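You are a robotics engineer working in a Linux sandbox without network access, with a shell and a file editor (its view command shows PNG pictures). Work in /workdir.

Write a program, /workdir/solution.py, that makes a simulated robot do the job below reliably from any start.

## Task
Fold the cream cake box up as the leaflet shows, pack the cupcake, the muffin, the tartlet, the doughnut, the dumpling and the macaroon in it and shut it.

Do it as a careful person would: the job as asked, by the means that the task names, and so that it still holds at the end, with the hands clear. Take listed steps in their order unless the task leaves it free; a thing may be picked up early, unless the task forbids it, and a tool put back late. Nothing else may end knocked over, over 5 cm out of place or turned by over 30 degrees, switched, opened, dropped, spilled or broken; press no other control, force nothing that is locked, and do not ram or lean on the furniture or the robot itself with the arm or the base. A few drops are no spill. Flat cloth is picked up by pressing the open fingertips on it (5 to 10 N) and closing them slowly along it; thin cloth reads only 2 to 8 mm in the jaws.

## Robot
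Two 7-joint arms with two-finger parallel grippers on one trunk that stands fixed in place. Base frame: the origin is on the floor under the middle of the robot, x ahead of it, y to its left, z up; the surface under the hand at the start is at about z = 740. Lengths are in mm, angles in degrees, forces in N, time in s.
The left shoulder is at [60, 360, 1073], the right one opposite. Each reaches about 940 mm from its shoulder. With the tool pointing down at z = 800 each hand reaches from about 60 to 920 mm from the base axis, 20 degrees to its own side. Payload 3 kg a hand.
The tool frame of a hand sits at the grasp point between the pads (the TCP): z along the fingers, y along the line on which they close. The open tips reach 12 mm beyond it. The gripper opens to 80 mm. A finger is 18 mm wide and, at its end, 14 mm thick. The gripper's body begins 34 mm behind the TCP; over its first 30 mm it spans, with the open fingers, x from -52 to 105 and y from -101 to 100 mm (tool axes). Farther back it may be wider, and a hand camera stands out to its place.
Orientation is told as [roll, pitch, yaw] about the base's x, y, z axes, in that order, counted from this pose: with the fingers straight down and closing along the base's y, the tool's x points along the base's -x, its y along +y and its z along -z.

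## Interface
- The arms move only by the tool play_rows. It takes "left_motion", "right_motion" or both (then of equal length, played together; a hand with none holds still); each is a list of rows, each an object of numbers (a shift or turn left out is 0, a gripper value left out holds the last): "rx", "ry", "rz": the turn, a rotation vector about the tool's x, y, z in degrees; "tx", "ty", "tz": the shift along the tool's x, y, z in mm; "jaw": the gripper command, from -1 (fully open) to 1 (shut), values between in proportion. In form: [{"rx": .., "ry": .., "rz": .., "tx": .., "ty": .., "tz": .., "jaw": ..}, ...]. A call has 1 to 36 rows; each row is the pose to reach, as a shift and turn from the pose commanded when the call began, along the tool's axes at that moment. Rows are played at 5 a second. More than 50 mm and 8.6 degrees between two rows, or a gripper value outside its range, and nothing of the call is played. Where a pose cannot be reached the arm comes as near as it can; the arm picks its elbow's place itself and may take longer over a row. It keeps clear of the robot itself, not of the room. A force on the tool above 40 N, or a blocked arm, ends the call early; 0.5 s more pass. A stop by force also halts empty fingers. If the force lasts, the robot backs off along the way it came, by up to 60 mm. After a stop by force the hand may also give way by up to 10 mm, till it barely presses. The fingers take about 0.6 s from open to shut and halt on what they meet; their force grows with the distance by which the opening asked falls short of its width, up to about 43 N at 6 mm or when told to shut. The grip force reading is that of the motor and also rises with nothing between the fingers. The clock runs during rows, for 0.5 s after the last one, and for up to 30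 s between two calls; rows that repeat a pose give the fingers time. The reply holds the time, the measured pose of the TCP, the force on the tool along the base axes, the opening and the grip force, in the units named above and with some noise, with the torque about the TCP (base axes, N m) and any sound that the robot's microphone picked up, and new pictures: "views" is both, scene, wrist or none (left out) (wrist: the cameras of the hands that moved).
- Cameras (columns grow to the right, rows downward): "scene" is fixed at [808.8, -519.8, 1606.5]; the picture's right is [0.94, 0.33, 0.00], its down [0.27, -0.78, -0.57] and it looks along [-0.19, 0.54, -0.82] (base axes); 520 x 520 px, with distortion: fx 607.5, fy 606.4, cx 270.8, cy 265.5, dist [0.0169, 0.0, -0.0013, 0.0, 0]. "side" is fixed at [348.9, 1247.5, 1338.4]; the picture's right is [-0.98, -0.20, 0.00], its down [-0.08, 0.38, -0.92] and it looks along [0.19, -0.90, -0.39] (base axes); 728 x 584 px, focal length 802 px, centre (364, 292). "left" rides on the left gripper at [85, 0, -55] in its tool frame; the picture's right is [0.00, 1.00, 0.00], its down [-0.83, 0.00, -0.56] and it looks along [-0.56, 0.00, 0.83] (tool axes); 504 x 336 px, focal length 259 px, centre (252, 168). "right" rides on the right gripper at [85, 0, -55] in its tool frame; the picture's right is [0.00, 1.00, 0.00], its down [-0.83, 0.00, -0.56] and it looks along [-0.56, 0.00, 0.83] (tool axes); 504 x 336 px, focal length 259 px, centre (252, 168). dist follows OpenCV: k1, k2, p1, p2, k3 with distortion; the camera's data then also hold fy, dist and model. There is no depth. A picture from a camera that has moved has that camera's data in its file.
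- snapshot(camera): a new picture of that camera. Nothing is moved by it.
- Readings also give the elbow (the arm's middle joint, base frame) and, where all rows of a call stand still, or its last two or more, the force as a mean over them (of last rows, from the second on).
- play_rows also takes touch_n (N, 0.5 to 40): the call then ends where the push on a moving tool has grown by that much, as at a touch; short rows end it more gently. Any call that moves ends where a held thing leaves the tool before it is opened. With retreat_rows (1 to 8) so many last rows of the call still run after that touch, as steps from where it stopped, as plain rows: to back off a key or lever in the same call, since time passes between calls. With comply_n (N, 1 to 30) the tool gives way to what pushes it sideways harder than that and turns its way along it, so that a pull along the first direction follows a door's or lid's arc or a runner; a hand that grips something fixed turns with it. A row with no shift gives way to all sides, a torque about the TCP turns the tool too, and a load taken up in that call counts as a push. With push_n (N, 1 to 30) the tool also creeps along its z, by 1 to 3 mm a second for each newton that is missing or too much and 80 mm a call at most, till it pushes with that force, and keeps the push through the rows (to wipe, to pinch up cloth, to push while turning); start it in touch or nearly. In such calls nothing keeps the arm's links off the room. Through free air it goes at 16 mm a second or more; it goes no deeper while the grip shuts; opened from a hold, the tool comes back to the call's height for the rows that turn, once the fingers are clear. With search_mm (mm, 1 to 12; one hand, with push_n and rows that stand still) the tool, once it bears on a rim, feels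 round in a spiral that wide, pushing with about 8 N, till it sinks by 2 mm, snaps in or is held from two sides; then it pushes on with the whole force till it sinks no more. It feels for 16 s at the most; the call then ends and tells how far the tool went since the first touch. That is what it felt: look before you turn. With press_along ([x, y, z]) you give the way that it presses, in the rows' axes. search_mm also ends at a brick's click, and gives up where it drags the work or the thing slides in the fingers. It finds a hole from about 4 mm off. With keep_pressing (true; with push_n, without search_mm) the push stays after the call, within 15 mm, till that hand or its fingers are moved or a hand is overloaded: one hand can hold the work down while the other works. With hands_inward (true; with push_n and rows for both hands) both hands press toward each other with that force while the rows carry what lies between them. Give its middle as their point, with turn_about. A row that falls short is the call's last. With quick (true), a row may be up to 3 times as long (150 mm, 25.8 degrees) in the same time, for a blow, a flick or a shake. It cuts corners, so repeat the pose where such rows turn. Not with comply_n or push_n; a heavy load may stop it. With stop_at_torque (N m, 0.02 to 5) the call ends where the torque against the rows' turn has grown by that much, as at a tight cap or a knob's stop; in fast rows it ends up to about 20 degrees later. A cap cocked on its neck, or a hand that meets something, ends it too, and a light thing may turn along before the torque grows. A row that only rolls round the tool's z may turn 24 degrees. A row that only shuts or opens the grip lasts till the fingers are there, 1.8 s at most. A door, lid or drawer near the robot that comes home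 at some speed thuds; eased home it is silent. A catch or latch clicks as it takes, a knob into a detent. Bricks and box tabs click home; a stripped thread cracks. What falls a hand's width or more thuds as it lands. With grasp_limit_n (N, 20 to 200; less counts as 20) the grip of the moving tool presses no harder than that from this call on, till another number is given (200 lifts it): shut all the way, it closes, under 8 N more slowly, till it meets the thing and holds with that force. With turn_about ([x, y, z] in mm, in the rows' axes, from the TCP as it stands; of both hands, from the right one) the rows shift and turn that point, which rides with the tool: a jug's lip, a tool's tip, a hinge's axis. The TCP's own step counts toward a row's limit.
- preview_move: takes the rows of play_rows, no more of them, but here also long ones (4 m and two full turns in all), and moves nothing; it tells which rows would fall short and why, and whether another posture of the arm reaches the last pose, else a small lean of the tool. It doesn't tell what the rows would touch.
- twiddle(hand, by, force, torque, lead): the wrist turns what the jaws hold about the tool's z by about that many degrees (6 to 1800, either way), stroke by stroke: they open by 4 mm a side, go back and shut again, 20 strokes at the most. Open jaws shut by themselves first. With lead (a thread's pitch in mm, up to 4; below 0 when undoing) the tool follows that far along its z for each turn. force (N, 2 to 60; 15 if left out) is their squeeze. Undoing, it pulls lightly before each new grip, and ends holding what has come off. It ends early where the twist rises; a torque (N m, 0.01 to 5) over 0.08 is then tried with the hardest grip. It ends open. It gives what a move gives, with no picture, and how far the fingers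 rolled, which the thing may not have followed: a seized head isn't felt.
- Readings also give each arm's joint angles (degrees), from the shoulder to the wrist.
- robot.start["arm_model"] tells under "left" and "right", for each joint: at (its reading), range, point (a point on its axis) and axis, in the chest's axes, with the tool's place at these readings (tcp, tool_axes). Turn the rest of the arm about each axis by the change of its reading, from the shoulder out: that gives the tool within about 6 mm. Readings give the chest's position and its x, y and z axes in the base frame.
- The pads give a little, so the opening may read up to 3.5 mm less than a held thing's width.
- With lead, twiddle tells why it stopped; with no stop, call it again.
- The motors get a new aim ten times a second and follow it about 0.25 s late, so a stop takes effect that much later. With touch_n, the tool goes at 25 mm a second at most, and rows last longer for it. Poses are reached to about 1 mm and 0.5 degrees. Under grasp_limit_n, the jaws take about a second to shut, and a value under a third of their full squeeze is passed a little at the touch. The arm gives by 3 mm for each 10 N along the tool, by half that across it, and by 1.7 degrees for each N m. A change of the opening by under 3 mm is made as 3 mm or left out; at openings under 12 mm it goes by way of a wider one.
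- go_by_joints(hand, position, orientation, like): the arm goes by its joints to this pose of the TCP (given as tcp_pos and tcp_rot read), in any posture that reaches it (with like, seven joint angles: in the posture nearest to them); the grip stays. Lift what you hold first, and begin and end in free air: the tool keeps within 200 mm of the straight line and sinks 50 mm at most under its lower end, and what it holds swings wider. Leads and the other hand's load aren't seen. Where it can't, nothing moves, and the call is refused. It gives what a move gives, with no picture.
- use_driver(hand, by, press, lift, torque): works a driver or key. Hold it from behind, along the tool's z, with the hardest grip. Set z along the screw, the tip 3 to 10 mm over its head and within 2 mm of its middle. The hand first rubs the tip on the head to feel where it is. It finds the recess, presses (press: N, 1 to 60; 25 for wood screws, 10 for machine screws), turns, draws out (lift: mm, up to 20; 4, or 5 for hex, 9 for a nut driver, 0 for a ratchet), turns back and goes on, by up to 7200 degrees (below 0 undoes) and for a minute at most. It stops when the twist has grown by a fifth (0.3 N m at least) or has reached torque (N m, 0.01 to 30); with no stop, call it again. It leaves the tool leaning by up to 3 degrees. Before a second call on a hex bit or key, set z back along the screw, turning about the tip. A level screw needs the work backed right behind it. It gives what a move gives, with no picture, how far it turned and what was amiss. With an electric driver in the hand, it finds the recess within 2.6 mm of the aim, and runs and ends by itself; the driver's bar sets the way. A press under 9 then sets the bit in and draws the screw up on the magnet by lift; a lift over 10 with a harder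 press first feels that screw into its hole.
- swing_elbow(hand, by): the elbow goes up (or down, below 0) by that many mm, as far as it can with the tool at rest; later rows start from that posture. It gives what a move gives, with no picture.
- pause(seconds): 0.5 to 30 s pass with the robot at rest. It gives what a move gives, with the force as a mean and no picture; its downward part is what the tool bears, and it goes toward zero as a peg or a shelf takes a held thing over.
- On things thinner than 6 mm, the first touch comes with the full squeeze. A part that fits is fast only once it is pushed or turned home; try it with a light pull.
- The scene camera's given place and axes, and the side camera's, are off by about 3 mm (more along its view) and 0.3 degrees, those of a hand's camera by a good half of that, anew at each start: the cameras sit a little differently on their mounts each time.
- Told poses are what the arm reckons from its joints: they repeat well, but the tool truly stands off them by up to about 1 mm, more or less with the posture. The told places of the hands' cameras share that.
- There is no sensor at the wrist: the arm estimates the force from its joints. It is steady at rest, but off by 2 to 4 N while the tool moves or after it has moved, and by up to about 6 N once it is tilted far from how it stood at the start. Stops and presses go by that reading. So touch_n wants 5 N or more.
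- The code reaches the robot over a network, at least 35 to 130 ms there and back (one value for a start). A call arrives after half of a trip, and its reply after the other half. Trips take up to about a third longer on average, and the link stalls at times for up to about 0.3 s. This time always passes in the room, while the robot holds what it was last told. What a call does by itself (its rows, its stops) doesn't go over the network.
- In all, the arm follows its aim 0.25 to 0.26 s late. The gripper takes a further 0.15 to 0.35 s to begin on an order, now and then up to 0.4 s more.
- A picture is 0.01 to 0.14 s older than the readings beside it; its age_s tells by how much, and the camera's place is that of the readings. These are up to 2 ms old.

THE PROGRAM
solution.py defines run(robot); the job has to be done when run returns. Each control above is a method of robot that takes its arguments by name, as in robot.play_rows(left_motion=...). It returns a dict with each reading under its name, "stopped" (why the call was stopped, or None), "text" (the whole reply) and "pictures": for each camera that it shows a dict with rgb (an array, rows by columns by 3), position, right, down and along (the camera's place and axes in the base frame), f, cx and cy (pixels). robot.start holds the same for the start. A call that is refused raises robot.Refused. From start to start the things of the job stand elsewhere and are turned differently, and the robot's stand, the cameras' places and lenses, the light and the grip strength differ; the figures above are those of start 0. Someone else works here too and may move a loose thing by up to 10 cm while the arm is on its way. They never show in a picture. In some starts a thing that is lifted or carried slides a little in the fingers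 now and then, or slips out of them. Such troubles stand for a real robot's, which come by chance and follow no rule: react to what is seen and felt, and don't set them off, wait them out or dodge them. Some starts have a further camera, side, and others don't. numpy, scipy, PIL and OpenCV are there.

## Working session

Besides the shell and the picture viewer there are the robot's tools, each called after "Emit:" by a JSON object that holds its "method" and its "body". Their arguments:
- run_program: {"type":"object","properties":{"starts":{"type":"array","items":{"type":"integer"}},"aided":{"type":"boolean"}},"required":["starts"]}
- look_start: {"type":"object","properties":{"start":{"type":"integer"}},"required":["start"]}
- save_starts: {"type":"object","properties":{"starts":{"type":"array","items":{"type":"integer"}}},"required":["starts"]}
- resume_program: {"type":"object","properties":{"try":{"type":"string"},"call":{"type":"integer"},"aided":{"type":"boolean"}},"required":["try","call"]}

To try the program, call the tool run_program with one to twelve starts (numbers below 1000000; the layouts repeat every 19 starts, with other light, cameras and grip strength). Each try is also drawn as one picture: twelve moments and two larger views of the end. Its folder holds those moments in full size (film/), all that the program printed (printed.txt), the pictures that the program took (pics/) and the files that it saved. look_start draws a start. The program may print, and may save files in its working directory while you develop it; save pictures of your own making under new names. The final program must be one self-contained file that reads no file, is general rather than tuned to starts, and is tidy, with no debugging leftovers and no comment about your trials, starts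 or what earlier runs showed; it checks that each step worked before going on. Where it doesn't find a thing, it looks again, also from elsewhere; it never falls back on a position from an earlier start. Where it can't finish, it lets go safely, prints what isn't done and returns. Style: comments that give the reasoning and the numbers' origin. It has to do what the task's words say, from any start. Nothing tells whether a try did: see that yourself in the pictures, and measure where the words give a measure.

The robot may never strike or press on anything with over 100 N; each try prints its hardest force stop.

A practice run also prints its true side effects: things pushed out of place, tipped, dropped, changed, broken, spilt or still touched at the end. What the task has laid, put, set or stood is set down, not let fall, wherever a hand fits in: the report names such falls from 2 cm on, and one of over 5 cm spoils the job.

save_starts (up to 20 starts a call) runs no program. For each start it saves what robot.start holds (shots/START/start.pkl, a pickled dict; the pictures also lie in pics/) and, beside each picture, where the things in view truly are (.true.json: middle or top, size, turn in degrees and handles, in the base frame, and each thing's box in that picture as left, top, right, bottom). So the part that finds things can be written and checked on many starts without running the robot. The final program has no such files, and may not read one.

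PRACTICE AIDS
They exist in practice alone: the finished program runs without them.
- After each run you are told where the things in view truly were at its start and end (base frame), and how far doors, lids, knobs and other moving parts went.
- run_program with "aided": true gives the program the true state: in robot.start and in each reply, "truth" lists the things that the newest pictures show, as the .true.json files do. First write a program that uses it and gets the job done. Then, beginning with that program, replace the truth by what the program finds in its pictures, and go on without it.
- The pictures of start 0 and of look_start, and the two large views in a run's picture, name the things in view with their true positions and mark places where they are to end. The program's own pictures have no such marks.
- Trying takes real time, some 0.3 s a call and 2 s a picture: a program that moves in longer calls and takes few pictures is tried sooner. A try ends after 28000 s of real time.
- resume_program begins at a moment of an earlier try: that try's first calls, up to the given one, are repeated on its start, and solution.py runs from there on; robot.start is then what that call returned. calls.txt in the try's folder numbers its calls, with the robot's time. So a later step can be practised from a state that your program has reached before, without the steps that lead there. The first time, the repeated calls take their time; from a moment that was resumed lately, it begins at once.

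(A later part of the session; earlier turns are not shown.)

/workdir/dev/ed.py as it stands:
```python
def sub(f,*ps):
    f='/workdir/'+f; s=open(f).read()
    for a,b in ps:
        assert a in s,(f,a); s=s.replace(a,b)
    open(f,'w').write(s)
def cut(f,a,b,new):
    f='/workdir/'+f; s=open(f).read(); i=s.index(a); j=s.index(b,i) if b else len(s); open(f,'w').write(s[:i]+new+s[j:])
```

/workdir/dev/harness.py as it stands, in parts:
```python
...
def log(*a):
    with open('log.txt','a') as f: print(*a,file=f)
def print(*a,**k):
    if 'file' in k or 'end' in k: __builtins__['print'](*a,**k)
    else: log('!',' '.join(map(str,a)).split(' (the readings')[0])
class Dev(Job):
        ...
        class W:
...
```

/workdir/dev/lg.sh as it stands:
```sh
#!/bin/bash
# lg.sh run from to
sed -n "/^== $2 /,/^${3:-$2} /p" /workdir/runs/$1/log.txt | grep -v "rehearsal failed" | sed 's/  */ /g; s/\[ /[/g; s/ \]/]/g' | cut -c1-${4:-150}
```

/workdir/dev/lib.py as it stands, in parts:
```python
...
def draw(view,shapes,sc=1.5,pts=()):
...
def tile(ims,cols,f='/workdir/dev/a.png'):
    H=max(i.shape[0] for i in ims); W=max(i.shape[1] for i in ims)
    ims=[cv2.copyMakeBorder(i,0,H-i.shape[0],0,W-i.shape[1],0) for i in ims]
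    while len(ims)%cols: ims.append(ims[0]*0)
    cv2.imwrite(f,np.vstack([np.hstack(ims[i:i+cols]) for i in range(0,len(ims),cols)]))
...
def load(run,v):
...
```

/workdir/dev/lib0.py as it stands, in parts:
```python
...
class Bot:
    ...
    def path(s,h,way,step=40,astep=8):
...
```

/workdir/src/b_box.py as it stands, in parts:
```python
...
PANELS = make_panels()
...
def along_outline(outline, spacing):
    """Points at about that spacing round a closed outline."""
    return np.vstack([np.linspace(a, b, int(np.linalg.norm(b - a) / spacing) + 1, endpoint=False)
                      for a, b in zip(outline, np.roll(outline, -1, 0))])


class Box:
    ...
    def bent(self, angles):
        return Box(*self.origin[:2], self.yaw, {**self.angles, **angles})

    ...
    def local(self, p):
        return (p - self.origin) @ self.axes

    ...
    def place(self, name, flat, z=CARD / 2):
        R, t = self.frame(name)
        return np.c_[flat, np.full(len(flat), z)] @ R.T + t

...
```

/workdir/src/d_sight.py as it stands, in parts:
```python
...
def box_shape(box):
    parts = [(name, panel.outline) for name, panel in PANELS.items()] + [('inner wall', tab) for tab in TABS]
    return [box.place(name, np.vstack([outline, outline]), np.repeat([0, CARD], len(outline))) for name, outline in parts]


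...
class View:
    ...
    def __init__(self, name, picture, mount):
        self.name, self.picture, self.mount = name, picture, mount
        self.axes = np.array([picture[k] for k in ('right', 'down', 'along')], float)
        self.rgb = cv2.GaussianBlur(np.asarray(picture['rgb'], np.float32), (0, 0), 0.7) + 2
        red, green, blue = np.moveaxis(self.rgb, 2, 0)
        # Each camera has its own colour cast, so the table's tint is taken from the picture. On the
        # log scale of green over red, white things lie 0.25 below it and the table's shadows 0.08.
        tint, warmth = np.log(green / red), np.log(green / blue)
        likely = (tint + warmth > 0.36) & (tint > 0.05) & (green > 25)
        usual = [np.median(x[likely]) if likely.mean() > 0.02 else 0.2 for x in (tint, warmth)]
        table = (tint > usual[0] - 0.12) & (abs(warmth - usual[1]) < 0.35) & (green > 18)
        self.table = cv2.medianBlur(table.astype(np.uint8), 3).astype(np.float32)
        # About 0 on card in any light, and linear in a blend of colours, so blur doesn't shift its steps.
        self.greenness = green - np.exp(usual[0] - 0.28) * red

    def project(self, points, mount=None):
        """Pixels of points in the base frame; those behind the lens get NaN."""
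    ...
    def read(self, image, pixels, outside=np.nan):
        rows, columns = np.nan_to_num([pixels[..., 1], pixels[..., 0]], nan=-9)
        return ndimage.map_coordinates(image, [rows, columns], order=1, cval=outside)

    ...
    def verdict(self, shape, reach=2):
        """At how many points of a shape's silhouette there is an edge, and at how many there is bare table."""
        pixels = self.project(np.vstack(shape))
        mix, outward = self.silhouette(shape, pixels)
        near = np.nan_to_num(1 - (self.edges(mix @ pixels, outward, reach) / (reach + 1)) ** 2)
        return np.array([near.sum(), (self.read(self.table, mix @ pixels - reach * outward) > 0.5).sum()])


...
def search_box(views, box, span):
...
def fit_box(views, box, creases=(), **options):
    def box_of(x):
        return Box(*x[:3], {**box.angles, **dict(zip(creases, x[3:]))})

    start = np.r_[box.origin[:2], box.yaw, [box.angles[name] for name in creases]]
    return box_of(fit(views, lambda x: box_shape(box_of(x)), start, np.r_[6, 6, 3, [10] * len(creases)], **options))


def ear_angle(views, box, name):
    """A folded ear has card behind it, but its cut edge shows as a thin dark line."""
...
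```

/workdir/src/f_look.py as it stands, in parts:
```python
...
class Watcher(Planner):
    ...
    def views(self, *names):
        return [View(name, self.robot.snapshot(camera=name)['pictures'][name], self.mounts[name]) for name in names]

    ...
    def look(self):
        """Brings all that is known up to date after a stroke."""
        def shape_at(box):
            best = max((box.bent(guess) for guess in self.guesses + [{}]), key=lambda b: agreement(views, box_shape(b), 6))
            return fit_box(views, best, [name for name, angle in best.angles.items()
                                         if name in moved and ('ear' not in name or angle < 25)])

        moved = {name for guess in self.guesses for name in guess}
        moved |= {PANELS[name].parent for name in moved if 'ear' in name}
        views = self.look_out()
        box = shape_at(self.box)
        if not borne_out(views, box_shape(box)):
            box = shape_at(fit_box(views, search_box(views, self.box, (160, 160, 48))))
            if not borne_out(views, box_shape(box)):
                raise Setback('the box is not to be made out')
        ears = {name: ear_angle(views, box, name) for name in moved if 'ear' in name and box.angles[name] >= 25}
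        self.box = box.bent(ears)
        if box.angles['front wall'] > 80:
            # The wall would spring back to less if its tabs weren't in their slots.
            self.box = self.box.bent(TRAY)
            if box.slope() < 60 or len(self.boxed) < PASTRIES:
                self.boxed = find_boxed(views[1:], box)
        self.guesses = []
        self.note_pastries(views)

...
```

View /workdir/dev/a.png

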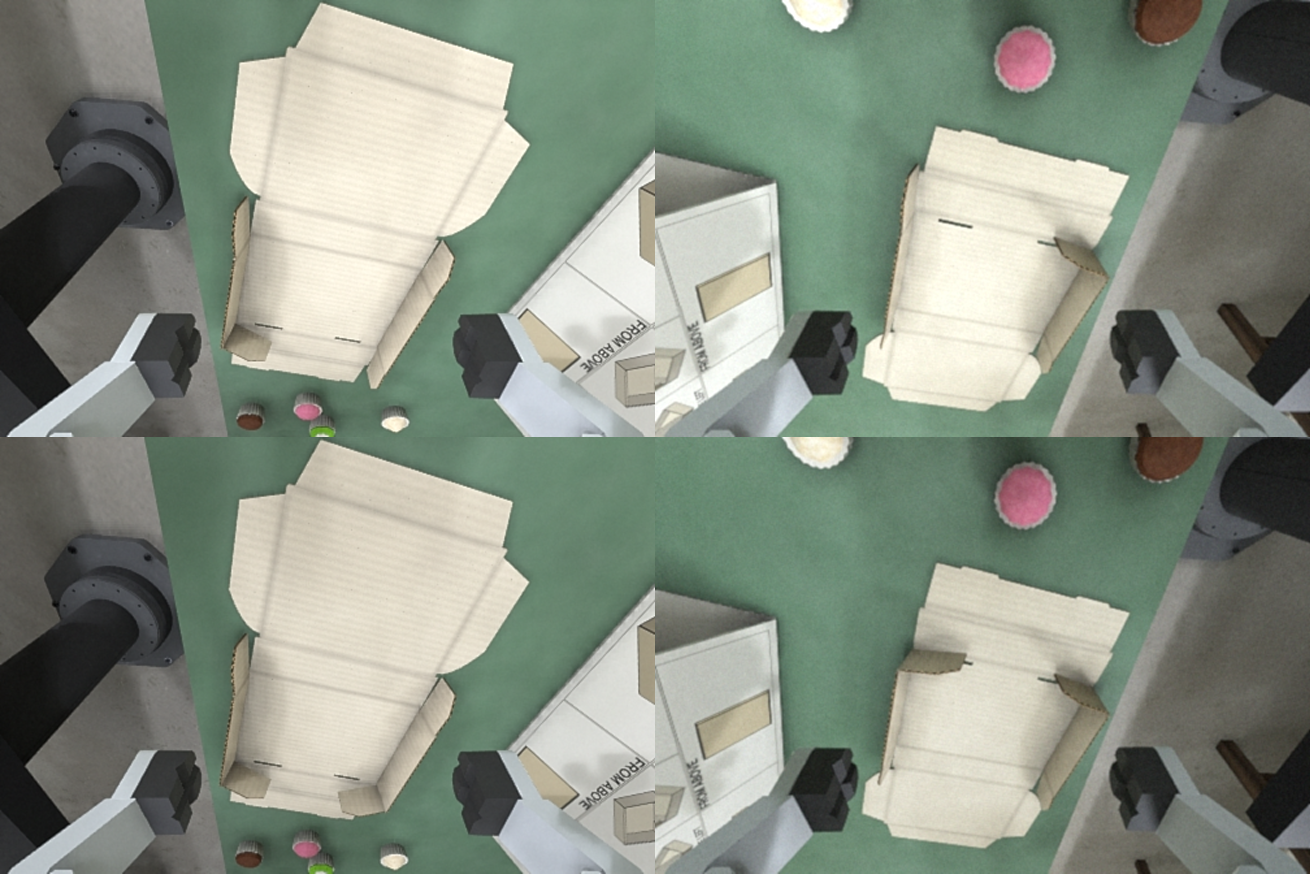

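```bash
cd /workdir && cat > dev/t.py <<'E'
exec(open('/workdir/dev/lib.py').read())
import matplotlib
E
python3 -c "import matplotlib; print(matplotlib.__version__)"; cat > dev/t.py <<'E'
exec(open('/workdir/dev/lib.py').read())
def curves(views,box,name):
    outline = PANELS[name].outline
    rim = along_outline(outline, 3)
    rim = rim[(abs(rim[:, 0]) > abs(outline[:, 0]).min() + 4) & (abs(rim[:, 1]) > abs(outline[:, 1]).min() + 12)]
    angles = np.arange(0, 160, 1.5)
    points = np.array([box.bent({name: angle}).place(name, rim) for angle in angles])
    out=[]
    for view in views:
        light = np.log(view.rgb[..., 1])
        lines = cv2.morphologyEx(light, cv2.MORPH_BLACKHAT, np.ones((5, 5), np.uint8))
        out.append(ndimage.gaussian_filter1d(np.minimum(view.read(lines, view.project(points), 0), 0.15).mean(1),1.5))
    return angles,np.array(out)
for run,v,n in (('103_start3',18,'left front ear'),('103_start3',20,'right front ear'),('103_start0',20,'right front ear')):
    s,V,T=load(run,v); s2=load(run,v+1)[0]
    a,c=curves(V,s2.box,n)
    print(run,v,s2.box.angles[PANELS[n].parent]); print(a[::4].astype(int)); print((c[:,::4]*1000).astype(int))
s,V,T=load('103_start3',20); b=load('103_start3',21)[0].box.bent({'left front ear':74,'right front ear':74})
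tile([draw(x,[],2,[b.place(n,along_outline(PANELS[n].outline,4)) for n in ('left front ear','right front ear')]) for x in V],2)
E
python3 dev/t.py
```

```text
103_start3 18 80.77184436839656
[  0   6  12  18  24  30  36  42  48  54  60  66  72  78  84  90  96 102 108 114 120 126 132 138 144 150 156]
[[ 2  2  2  3  2  1  1  1  1  1  1  1  1  1  1  1  1  2  7 17 22 22 20 21 19 23 25]
 [ 6  8  4  8 11 14 14 12  9  4  5  5  3 14 26 17 11 12 10 11 14 17 18 18 22 24 43]
 [ 6  9 11  6  7  5  3  4 21 28 17 16 55 33 19 11 11 12 10  9 10 11 13 15 14 12 14]]
103_start3 20 79.27797701628651
[  0   6  12  18  24  30  36  42  48  54  60  66  72  78  84  90  96 102 108 114 120 126 132 138 144 150 156]
[[22 21 21 20 21 21 25 38 39 17  4  1  1  1  2  5  3  3  2  1  1  1  2  3  4 14 16]
 [ 6  7  8 10  8  8  9 11 10  6  5  8 10 23 16  9  5  3  4  8 13 15 10 14 40 37 16]
 [14 24 42 34 12  9  7 10 10  9  8 11 38 16  5  3  3  3  5  6  6  5  6  6  6  9 11]]
103_start0 20 80.45803696253762
[  0   6  12  18  24  30  36  42  48  54  60  66  72  78  84  90  96 102 108 114 120 126 132 138 144 150 156]
[[12 10 14 14 13 17 20 15 15 19 24 39 66 28  9  5  6  5  3  3  1  3  3  2  3  4  4]
 [ 6  4  7  3  4  5  6  7  9 11 10 11 17 27 21 13 10  5  3 10 14 15 20 22 30 55 55]
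 [ 6 14 12 14 21 32 15  9  9  6 12 17 79 56 23 14 11  9 10 10  7  7  8 12 16 16 16]]Traceback (most recent call last):
  File "<string>", line 1, in <module>
    import matplotlib; print(matplotlib.__version__)
    ^^^^^^^^^^^^^^^^^
ModuleNotFoundError: No module named 'matplotlib'
```

View /workdir/dev/a.png

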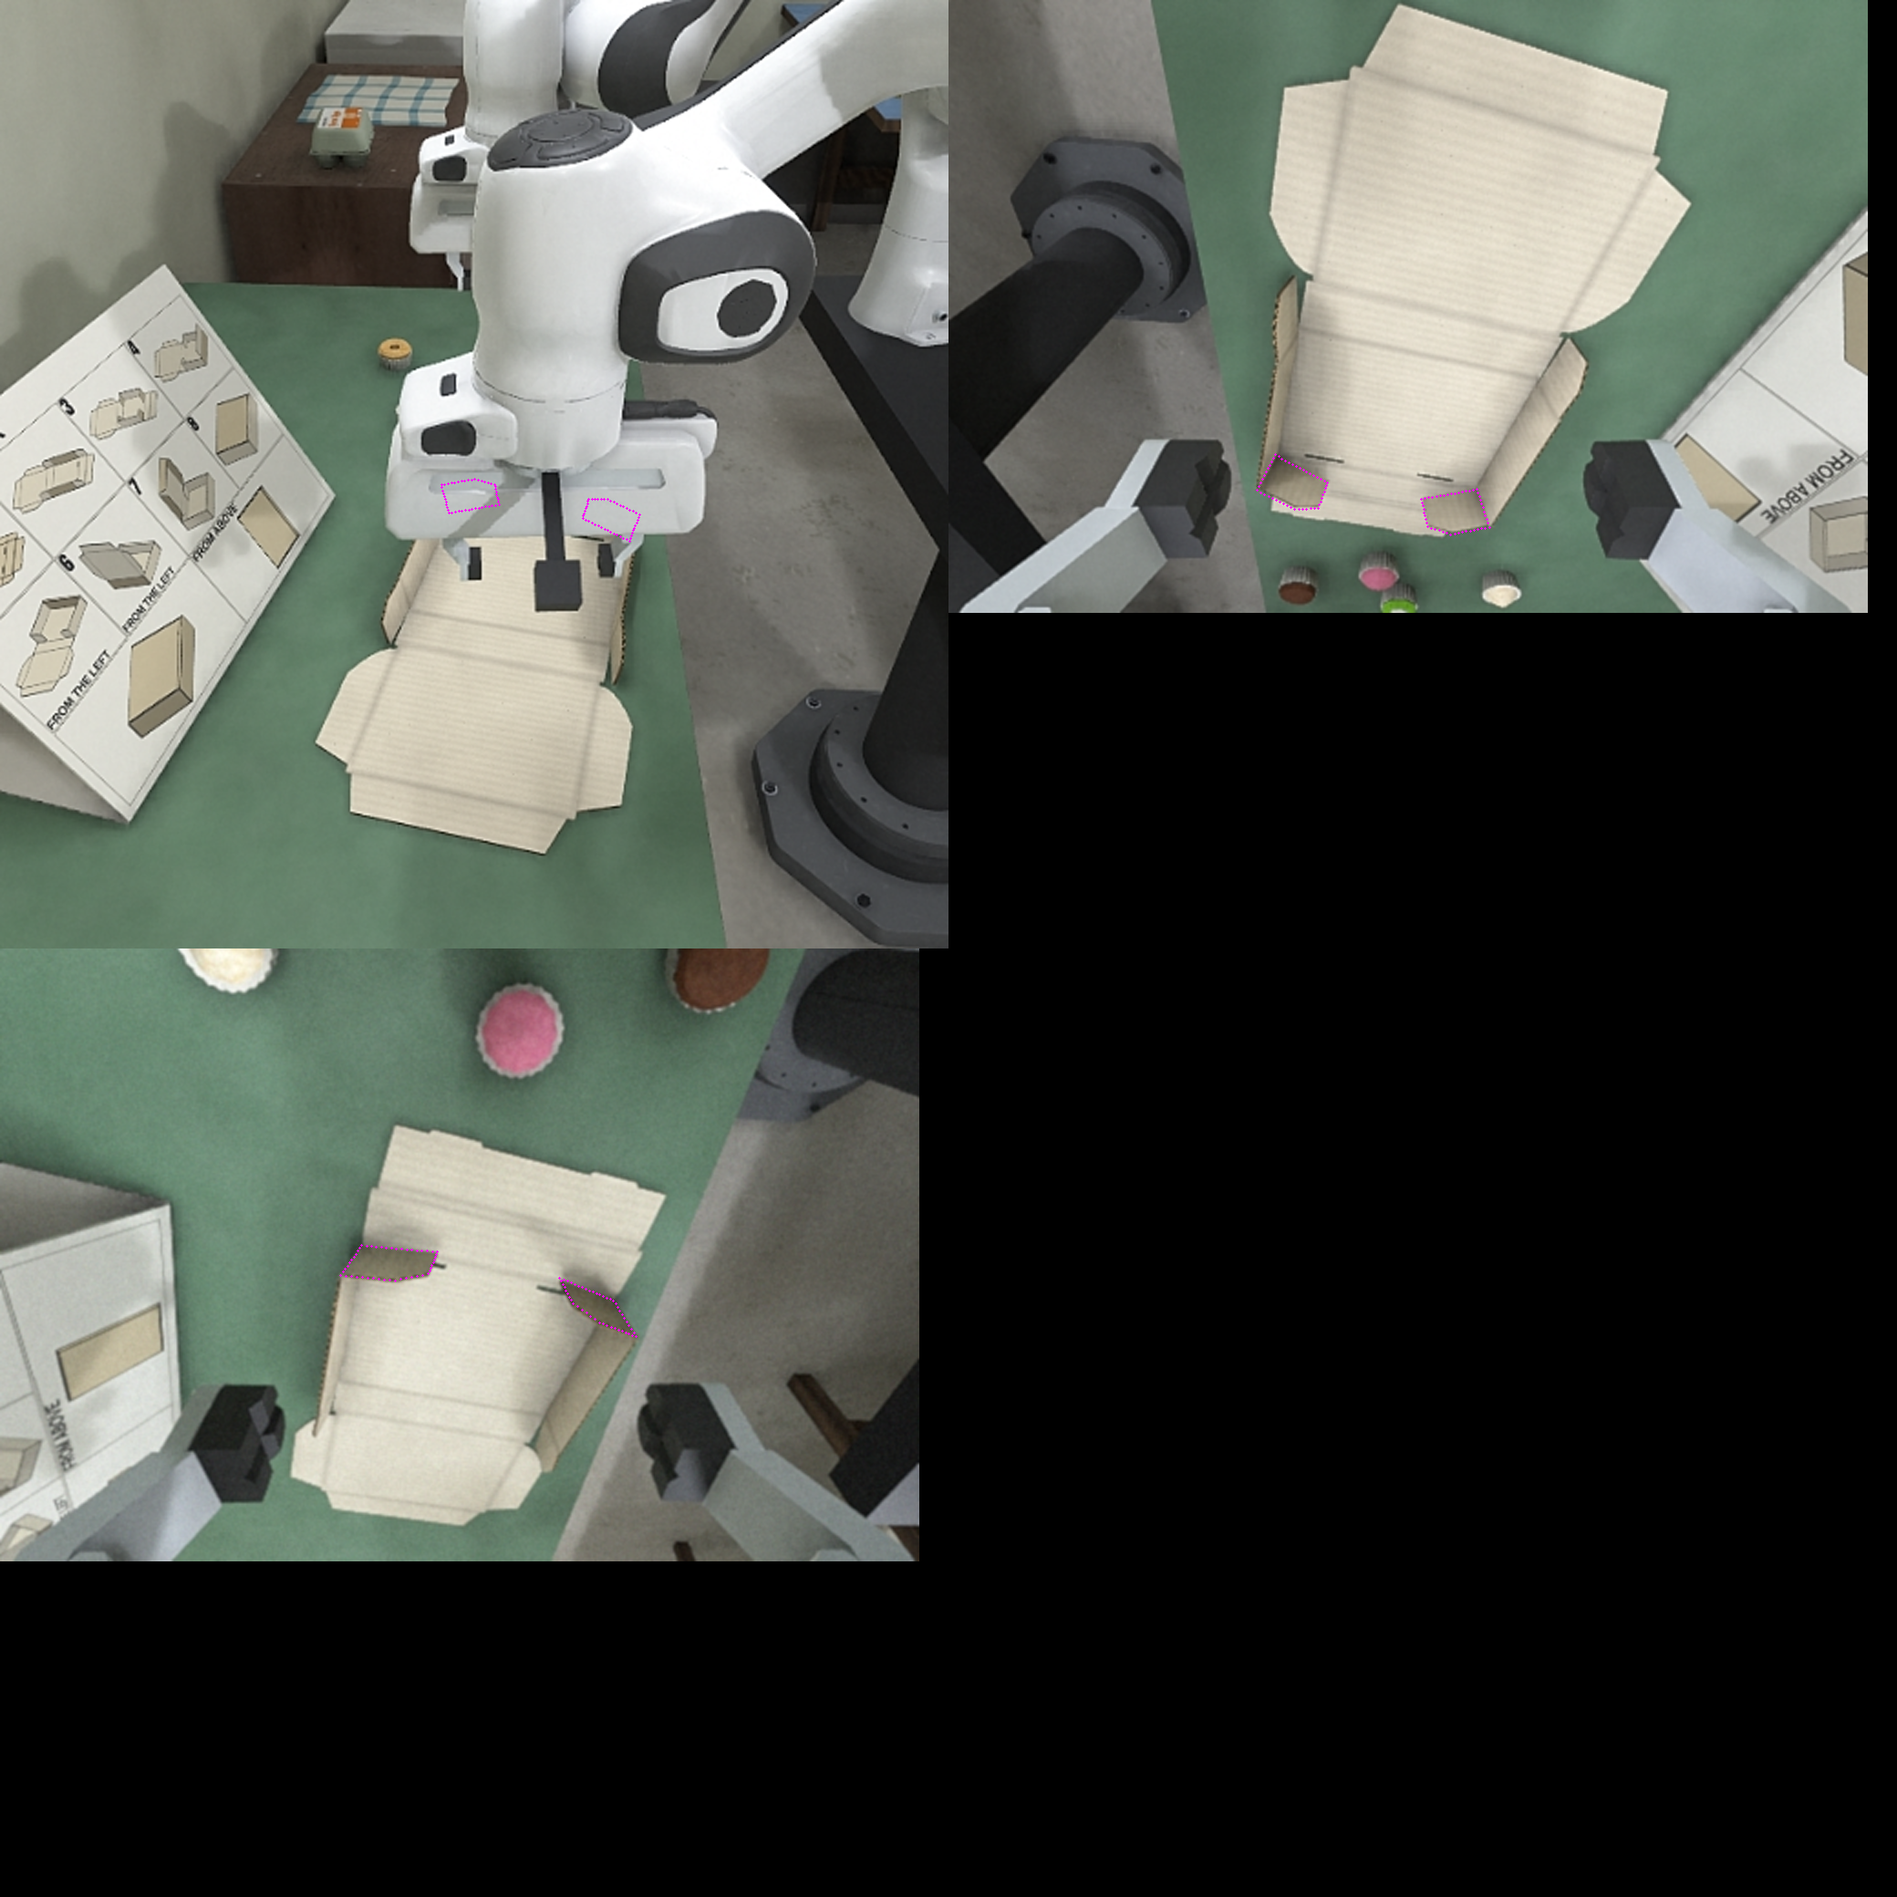

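```bash
cd /workdir && cat > dev/t.py <<'E'
exec(open('/workdir/dev/lib.py').read())
import os
def curves(views,box,name,mode):
    outline = PANELS[name].outline
    rim = along_outline(outline, 3)
    rim = rim[(abs(rim[:, 0]) > abs(outline[:, 0]).min() + 4) & (abs(rim[:, 1]) > abs(outline[:, 1]).min() + 12)]
    beyond=rim+0.25*(rim-outline.mean(0))
    angles = np.arange(24, 116, 1.5)
    points = np.array([box.bent({name: angle}).place(name, rim) for angle in angles])
    p2 = np.array([box.bent({name: angle}).place(name, beyond) for angle in angles])
    out=0
    for view in views:
        light = np.log(view.rgb[..., 1])
        lines = cv2.morphologyEx(light, cv2.MORPH_BLACKHAT, np.ones((5, 5), np.uint8))
        a=np.minimum(view.read(lines, view.project(points), 0), 0.15).mean(1)
        b=np.clip(view.read(light, view.project(p2), 0)-view.read(light, view.project(points), 0),0,.25).mean(1)
        out=out+(a if mode==0 else b if mode==1 else a+b/3)
    c=ndimage.gaussian_filter1d(out,1.5); i=c.argmax()
    return int(angles[i]), round(c[abs(angles-angles[i])>14].max()/c[i],2)
for run in sorted(glob.glob('/workdir/runs/*')):
    if not os.path.exists(run+'/log.txt') or os.path.basename(run)<'088': continue
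    for l in open(run+'/log.txt'):
        m=re.match(r'\d+ fold_ear (\w+) t\d+ v(\d+)',l)
        if m:
            r=os.path.basename(run); v=int(m[2]); n={'L':'left','R':'right'}[m[1][0]]+{'F':' front','B':' back'}[m[1][1]]+' ear'
            try: s,V,T=load(r,v); s2=load(r,v+1)[0]
            except Exception as e: continue
            print(r,v,m[1],T.get(n,{}).get('now'),[curves(V[1:],s2.box,n,k) for k in (0,1,2)])
E
python3 dev/t.py | sed 's/np.float32//g; s/np.float64//g'
```

```text
088_start0 24 LFE 59.8 [(60, (0.37)), (60, (0.54)), (60, (0.38))]
088_start0 26 RFE 57.7 [(57, (0.49)), (57, (0.36)), (57, (0.38))]
088_start0 28 LBE None [(76, (0.45)), (78, (0.53)), (78, (0.37))]
088_start0 30 RBE None [(76, (0.5)), (78, (0.57)), (78, (0.43))]
088_start4 16 LFE 62.1 [(61, (0.43)), (63, (0.49)), (61, (0.39))]
088_start4 18 RFE 59.2 [(58, (0.35)), (58, (0.44)), (58, (0.32))]
088_start4 20 LBE None [(79, (0.54)), (82, (0.59)), (81, (0.44))]
088_start4 22 RBE None [(73, (0.55)), (75, (0.61)), (73, (0.49))]
090_start0 18 LFE 30.7 [(30, (0.27)), (31, (0.39)), (30, (0.3))]
090_start0 20 LFE 78.6 [(79, (0.39)), (81, (0.41)), (79, (0.3))]
090_start0 22 RFE 73.0 [(73, (0.37)), (73, (0.72)), (73, (0.51))]
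090_start0 24 LBE None [(78, (0.63)), (79, (0.62)), (78, (0.53))]
090_start0 26 RBE None [(76, (0.6)), (79, (0.58)), (78, (0.51))]
090_start15 20 LFE 31.2 [(31, (0.35)), (31, (0.69)), (31, (0.43))]
090_start15 22 LFE 82.2 [(82, (0.38)), (84, (0.39)), (84, (0.32))]
090_start4 14 LFE 31.1 [(31, (0.34)), (31, (0.47)), (31, (0.38))]
090_start4 16 LFE 80.3 [(81, (0.38)), (82, (0.37)), (81, (0.33))]
090_start4 18 RFE 77.2 [(78, (0.42)), (79, (0.42)), (78, (0.35))]
090_start4 20 LBE None [(78, (0.44)), (79, (0.64)), (78, (0.48))]
094_start4 4 LFE 73.7 [(73, (0.38)), (75, (0.47)), (73, (0.36))]
094_start4 6 RFE 72.9 [(72, (0.39)), (73, (0.48)), (72, (0.39))]
094_start4 8 LBE None [(78, (0.46)), (79, (0.68)), (78, (0.55))]
094_start4 10 RBE None [(76, (0.42)), (78, (0.68)), (76, (0.5))]
103_start0 18 LFE 72.9 [(73, (0.38)), (75, (0.51)), (75, (0.37))]
103_start0 20 RFE 73.6 [(75, (0.33)), (75, (0.48)), (75, (0.34))]
103_start0 22 LBE None [(78, (0.48)), (79, (0.5)), (78, (0.42))]
103_start0 24 RBE None [(78, (0.52)), (78, (0.47)), (78, (0.36))]
103_start1 22 LFE 75.0 [(73, (0.36)), (75, (0.79)), (75, (0.53))]
103_start1 24 RFE 73.6 [(72, (0.56)), (73, (0.64)), (72, (0.5))]
103_start1 26 LBE None [(78, (0.36)), (90, (0.61)), (79, (0.73))]
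103_start1 28 RBE None [(76, (0.75)), (91, (0.86)), (78, (0.79))]
103_start2 22 LFE 73.4 [(73, (0.41)), (75, (0.78)), (73, (0.54))]
103_start2 24 RFE 73.3 [(73, (0.57)), (73, (0.48)), (73, (0.39))]
103_start2 26 LBE None [(79, (0.43)), (82, (0.68)), (81, (0.61))]
103_start2 28 RBE None [(76, (0.59)), (78, (0.61)), (76, (0.55))]
103_start3 18 LFE None [(73, (0.54)), (76, (0.64)), (75, (0.58))]
103_start3 20 RFE 73.9 [(73, (0.45)), (75, (0.33)), (73, (0.37))]
103_start3 22 RFE 74.6 [(73, (0.38)), (75, (0.31)), (75, (0.32))]
103_start3 24 LBE 82.5 [(79, (0.24)), (88, (0.52)), (79, (0.57))]
103_start3 26 RBE None [(115, (0.88)), (115, (0.69)), (115, (0.73))]
103_start3 28 RBE None [(76, (0.35)), (78, (0.59)), (76, (0.41))]
```

```bash
cd /workdir && cat > dev/e.py <<'E'
exec(open('/workdir/dev/ed.py').read())
sub('src/d_sight.py',("angles = np.arange(0, 160, 1.5)","angles = np.arange(24, 106, 1.5)       # outside this range lie the edges of its neighbours"))
sub('src/f_look.py',("ear_angle(views, box, name)","ear_angle(views[1:], box, name)"))
E
python3 dev/e.py; dev/lg.sh 103_start1 6 6 200; cat > dev/t.py <<'E'
exec(open('/workdir/dev/lib.py').read())
s,V,T=load('103_start1',14); b=load('103_start1',15)[0].box
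print({k:t['now'] for k,t in T.items() if 'now' in t and t['now']}, b.angles)
ims=[draw(x,[box_shape(b)],1.2) for x in V]
s,V,T=load('103_start2',13); b=fit_box(V,s.box)
print(s.box.local(b.origin),b.yaw-s.box.yaw,[v.verdict(box_shape(b),4) for v in V],{k:t['now'] for k,t in T.items() if 'now' in t and t['now']})
ims+=[draw(x,[box_shape(b)],1.2) for x in V]
tile(ims,3)
E
python3 dev/t.py
```

```text
== 6 fold_side LS
 r 242.3 [74.9 0. 28.8] e [-0.2 0. -0.] F [-1.2 -1.8 2.1] w 0.0 24.6 | oF [0.5 0.6 0.2]
 r 249.2 [75.6 0.3 17.2] e [1.9 2.1 7.1] F [1.9 0.7 12.9] w 0.0 25.4 | oF [1. -0.2 0.2]
 r 250.5 [75.6 0.3 17.] e [3.4 3.8 13.7] F [0. 0. 24.3] w 0.0 25.1 | oF [1.1 -0.1 0.2]
 confirm v13 [1.9 0.4] 0.4 POSE ERR [2.2 -1.4 0.1] tilt 0
 PAIR ('left', 0, 0) [-157. 19. 74.] hold ('right', 180, -17) (80, 0) 4.8 s cpu
 TXT ['stopped in row 26 (right hand): the force on the tool passed its limit at 40 N (the readings are from after the stop); the commanded pose is now the measured 
 l 256.4 [-108.4 17.7 47.4] e [-31.1 -0.3 16.9] F [0.4 -1. -1.] w 0.0 25.5 | oF [-0.6 -2.5 4.9]
! Setback: stopped in row 26 (right hand): the force on the tool passed its limit at 40 N
 r 257.5 [75. -0.9 24.6] e [0.3 0.1 -0.7] F [-1.7 -0.2 0.] w 0.0 0.0 | oF [0.6 -1.2 -1.1]
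6 fold_side LS t267 v14: LS=72 LFE=6 LBE=-10 moved [19. 4. 1.] POSE ERR [-10.4 -2.3 -2.5] tilt 0 ANG ERR {'LBE': (-10, 0.1)} real 291
{'left lid wing': 0.2, 'right front ear': -8.9, 'left back ear': 0.1} {'floor': 0.0, 'front wall': 0.0, 'wall top': 0.0, 'inner wall': 0.0, 'back wall': 0.0, 'lid': 0.0, 'lid flap': 0.0, 'left side': np.float64(71.68638532643891), 'left front ear': np.float64(5.5245997077072895), 'left back ear': np.float64(-9.79438476514745), 'left lid wing': 0.0, 'right side': np.float64(84.41853234275274), 'right front ear': np.float64(-8.323275483915111), 'right back ear': np.float64(-8.345271893241533), 'right lid wing': 0.0}
[1.7 0.8 0. ] 0.5805471038527026 [array([155.8,   0. ]), array([126.4,  49. ])] {'left side': 30.3, 'right side': 37.6, 'left front ear': 0.1, 'left back ear': 0.1}
```

View /workdir/dev/a.png

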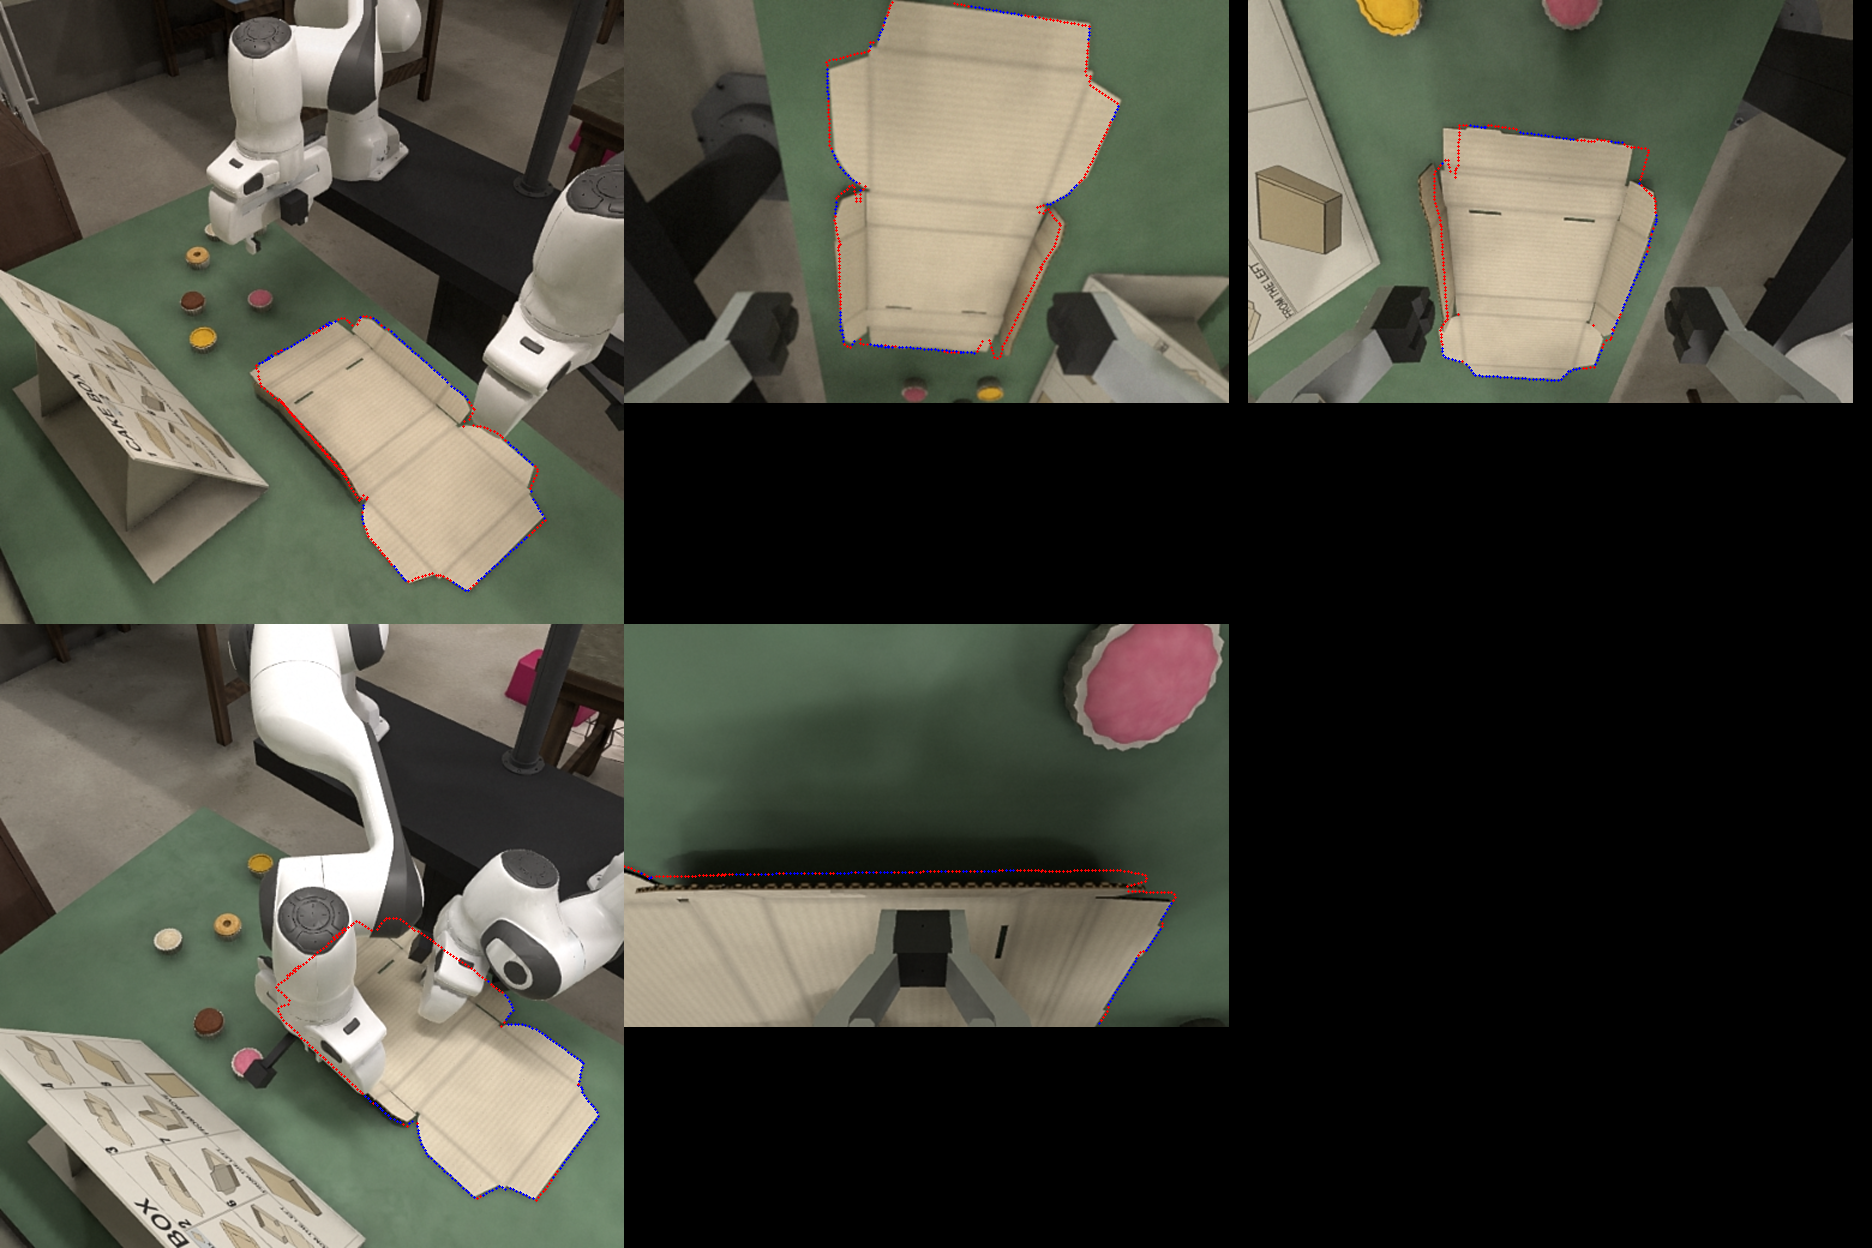

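```bash
cd /workdir && cat > dev/t.py <<'E'
exec(open('/workdir/dev/lib.py').read())
import os
def err(box,T):
    b=T['cream cake box']; return np.r_[-box.local(np.r_[b['centre'][:2],740])[:2],box.yaw-b['yaw']]
for r in sorted(glob.glob('/workdir/runs/103*')):
    E=[];W=[]
    for l in open(r+'/log.txt'):
        if l.startswith('=='): tag=l.split()[2:]
        m=re.match(r' confirm v(\d+)',l)
        if m:
            s,V,T=load(os.path.basename(r),int(m[1]))
            if 'cream cake box' not in T: continue
            b=fit_box(V,s.box); E.append(np.r_[err(s.box,T),err(b,T)]); W.append(np.r_[V[0].verdict(box_shape(b),4),V[1].verdict(box_shape(b),8)])
    E=np.array(E); print(r[-10:],'mean',E.mean(0),'sd',E.std(0),'max',abs(E).max(0)); print(np.array(W).T.astype(int))
E
python3 dev/t.py
```

```text
103_start0 mean [-0.5 -0.2  0.1 -0.3  0.   0.1] sd [0.2 0.4 0.2 0.8 0.8 0.2] max [0.7 0.8 0.5 2.1 1.4 0.5]
[[194 111 116 156 177  92 161 211 117 199 141 170 170 135]
 [  0   0   0   0   0   0   2   2   3   0   0   0   0   0]
 [  0 136 132 165 166 188 215 246 210 196 231 158 160 131]
 [  0   0   1   0   0   1   3   3   5   3   1   0   1   0]]
103_start1 mean [-0.6 -1.7 -0.1 -0.1 -1.3 -0.1] sd [1.2 0.4 0.4 0.8 1.1 0.4] max [5.9 2.8 1.7 2.2 2.9 0.9]
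[[222 184 167 191 178 192 224 252 255 183 253 122 237 230 229 194 198 212 201 185 166 197 272]
 [  0   0   0   0   0   3   1   3   4   2   1   0   1   1   0   0   0   0   3   0   0   0   0]
 [  0 170 134   0 192 214 275 346 224 209 196   0 163 164 133 262 141 143 255   0 141 218 175]
 [  0   0   1   0   0   0   8   1   4   0   3   0   0   0   1   0   0   0   1   0   0   0   0]]
103_start2 mean [ 1.5 -0.6 -0.1  1.4 -0.3 -0. ] sd [0.5 0.4 0.2 0.8 1.1 0.3] max [2.2 1.5 0.4 2.9 3.5 0.8]
[[236 185 187 180 181 147 210 275 248 261 200 238 228 231 211 170 204 159 171 190 162 178 180 154 220 263]
 [  0   0   0   0   0   0   0   0   0   1   0   0   0   0   0   1   0   0   0   0   2   0   0   0   0   0]
 [  0 145 131 165 153 194 191 216 283 165 162 150 147 128 177 154   0 264 136 144 253 142 134 147 217 249]
 [  0   0   0   0   1   6   3   3   1   4   2   0   0   0   0   0   0   0   0   0   0   0   0   0   0   0]]
103_start3 mean [-0.8 -0.   0.2 -0.6 -0.2  0.1] sd [0.4 0.3 0.2 0.8 0.6 0.3] max [2.  0.7 0.5 2.9 1.4 0.6]
[[194 185 175 169 169 199 209 182 197 186 179 201 195 194 202 189]
 [  0   0   0   0   0   0   0   3   1   7   3   2   2   2   0   1]
 [  0   0   0   0   0 195 187 237 182 262 220   0 179 182   0 106]
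 [  0   0   0   0   0   0   3   2   5   2   2   0   0   0   0   0]]
```

```bash
cd /workdir && cat > dev/t.py <<'E'
exec(open('/workdir/dev/lib.py').read())
ims=[]
for r,v in (('103_start3',5),('103_start3',9),('103_start3',29)):
    s,V,T=load(r,v); ims+=[draw(V[1],[box_shape(s.box)],1),cv2.cvtColor((V[1].table*255).astype(np.uint8),8)]
tile(ims,2)
s,V,T=load('103_start1',14); t=time.time(); b=search_box(V,s.box,(160,160,48)); print(time.time()-t); t=time.time(); b=fit_box(V,b); print(time.time()-t)
E
python3 dev/t.py
```

```text
0.26375436782836914
0.0580754280090332
```

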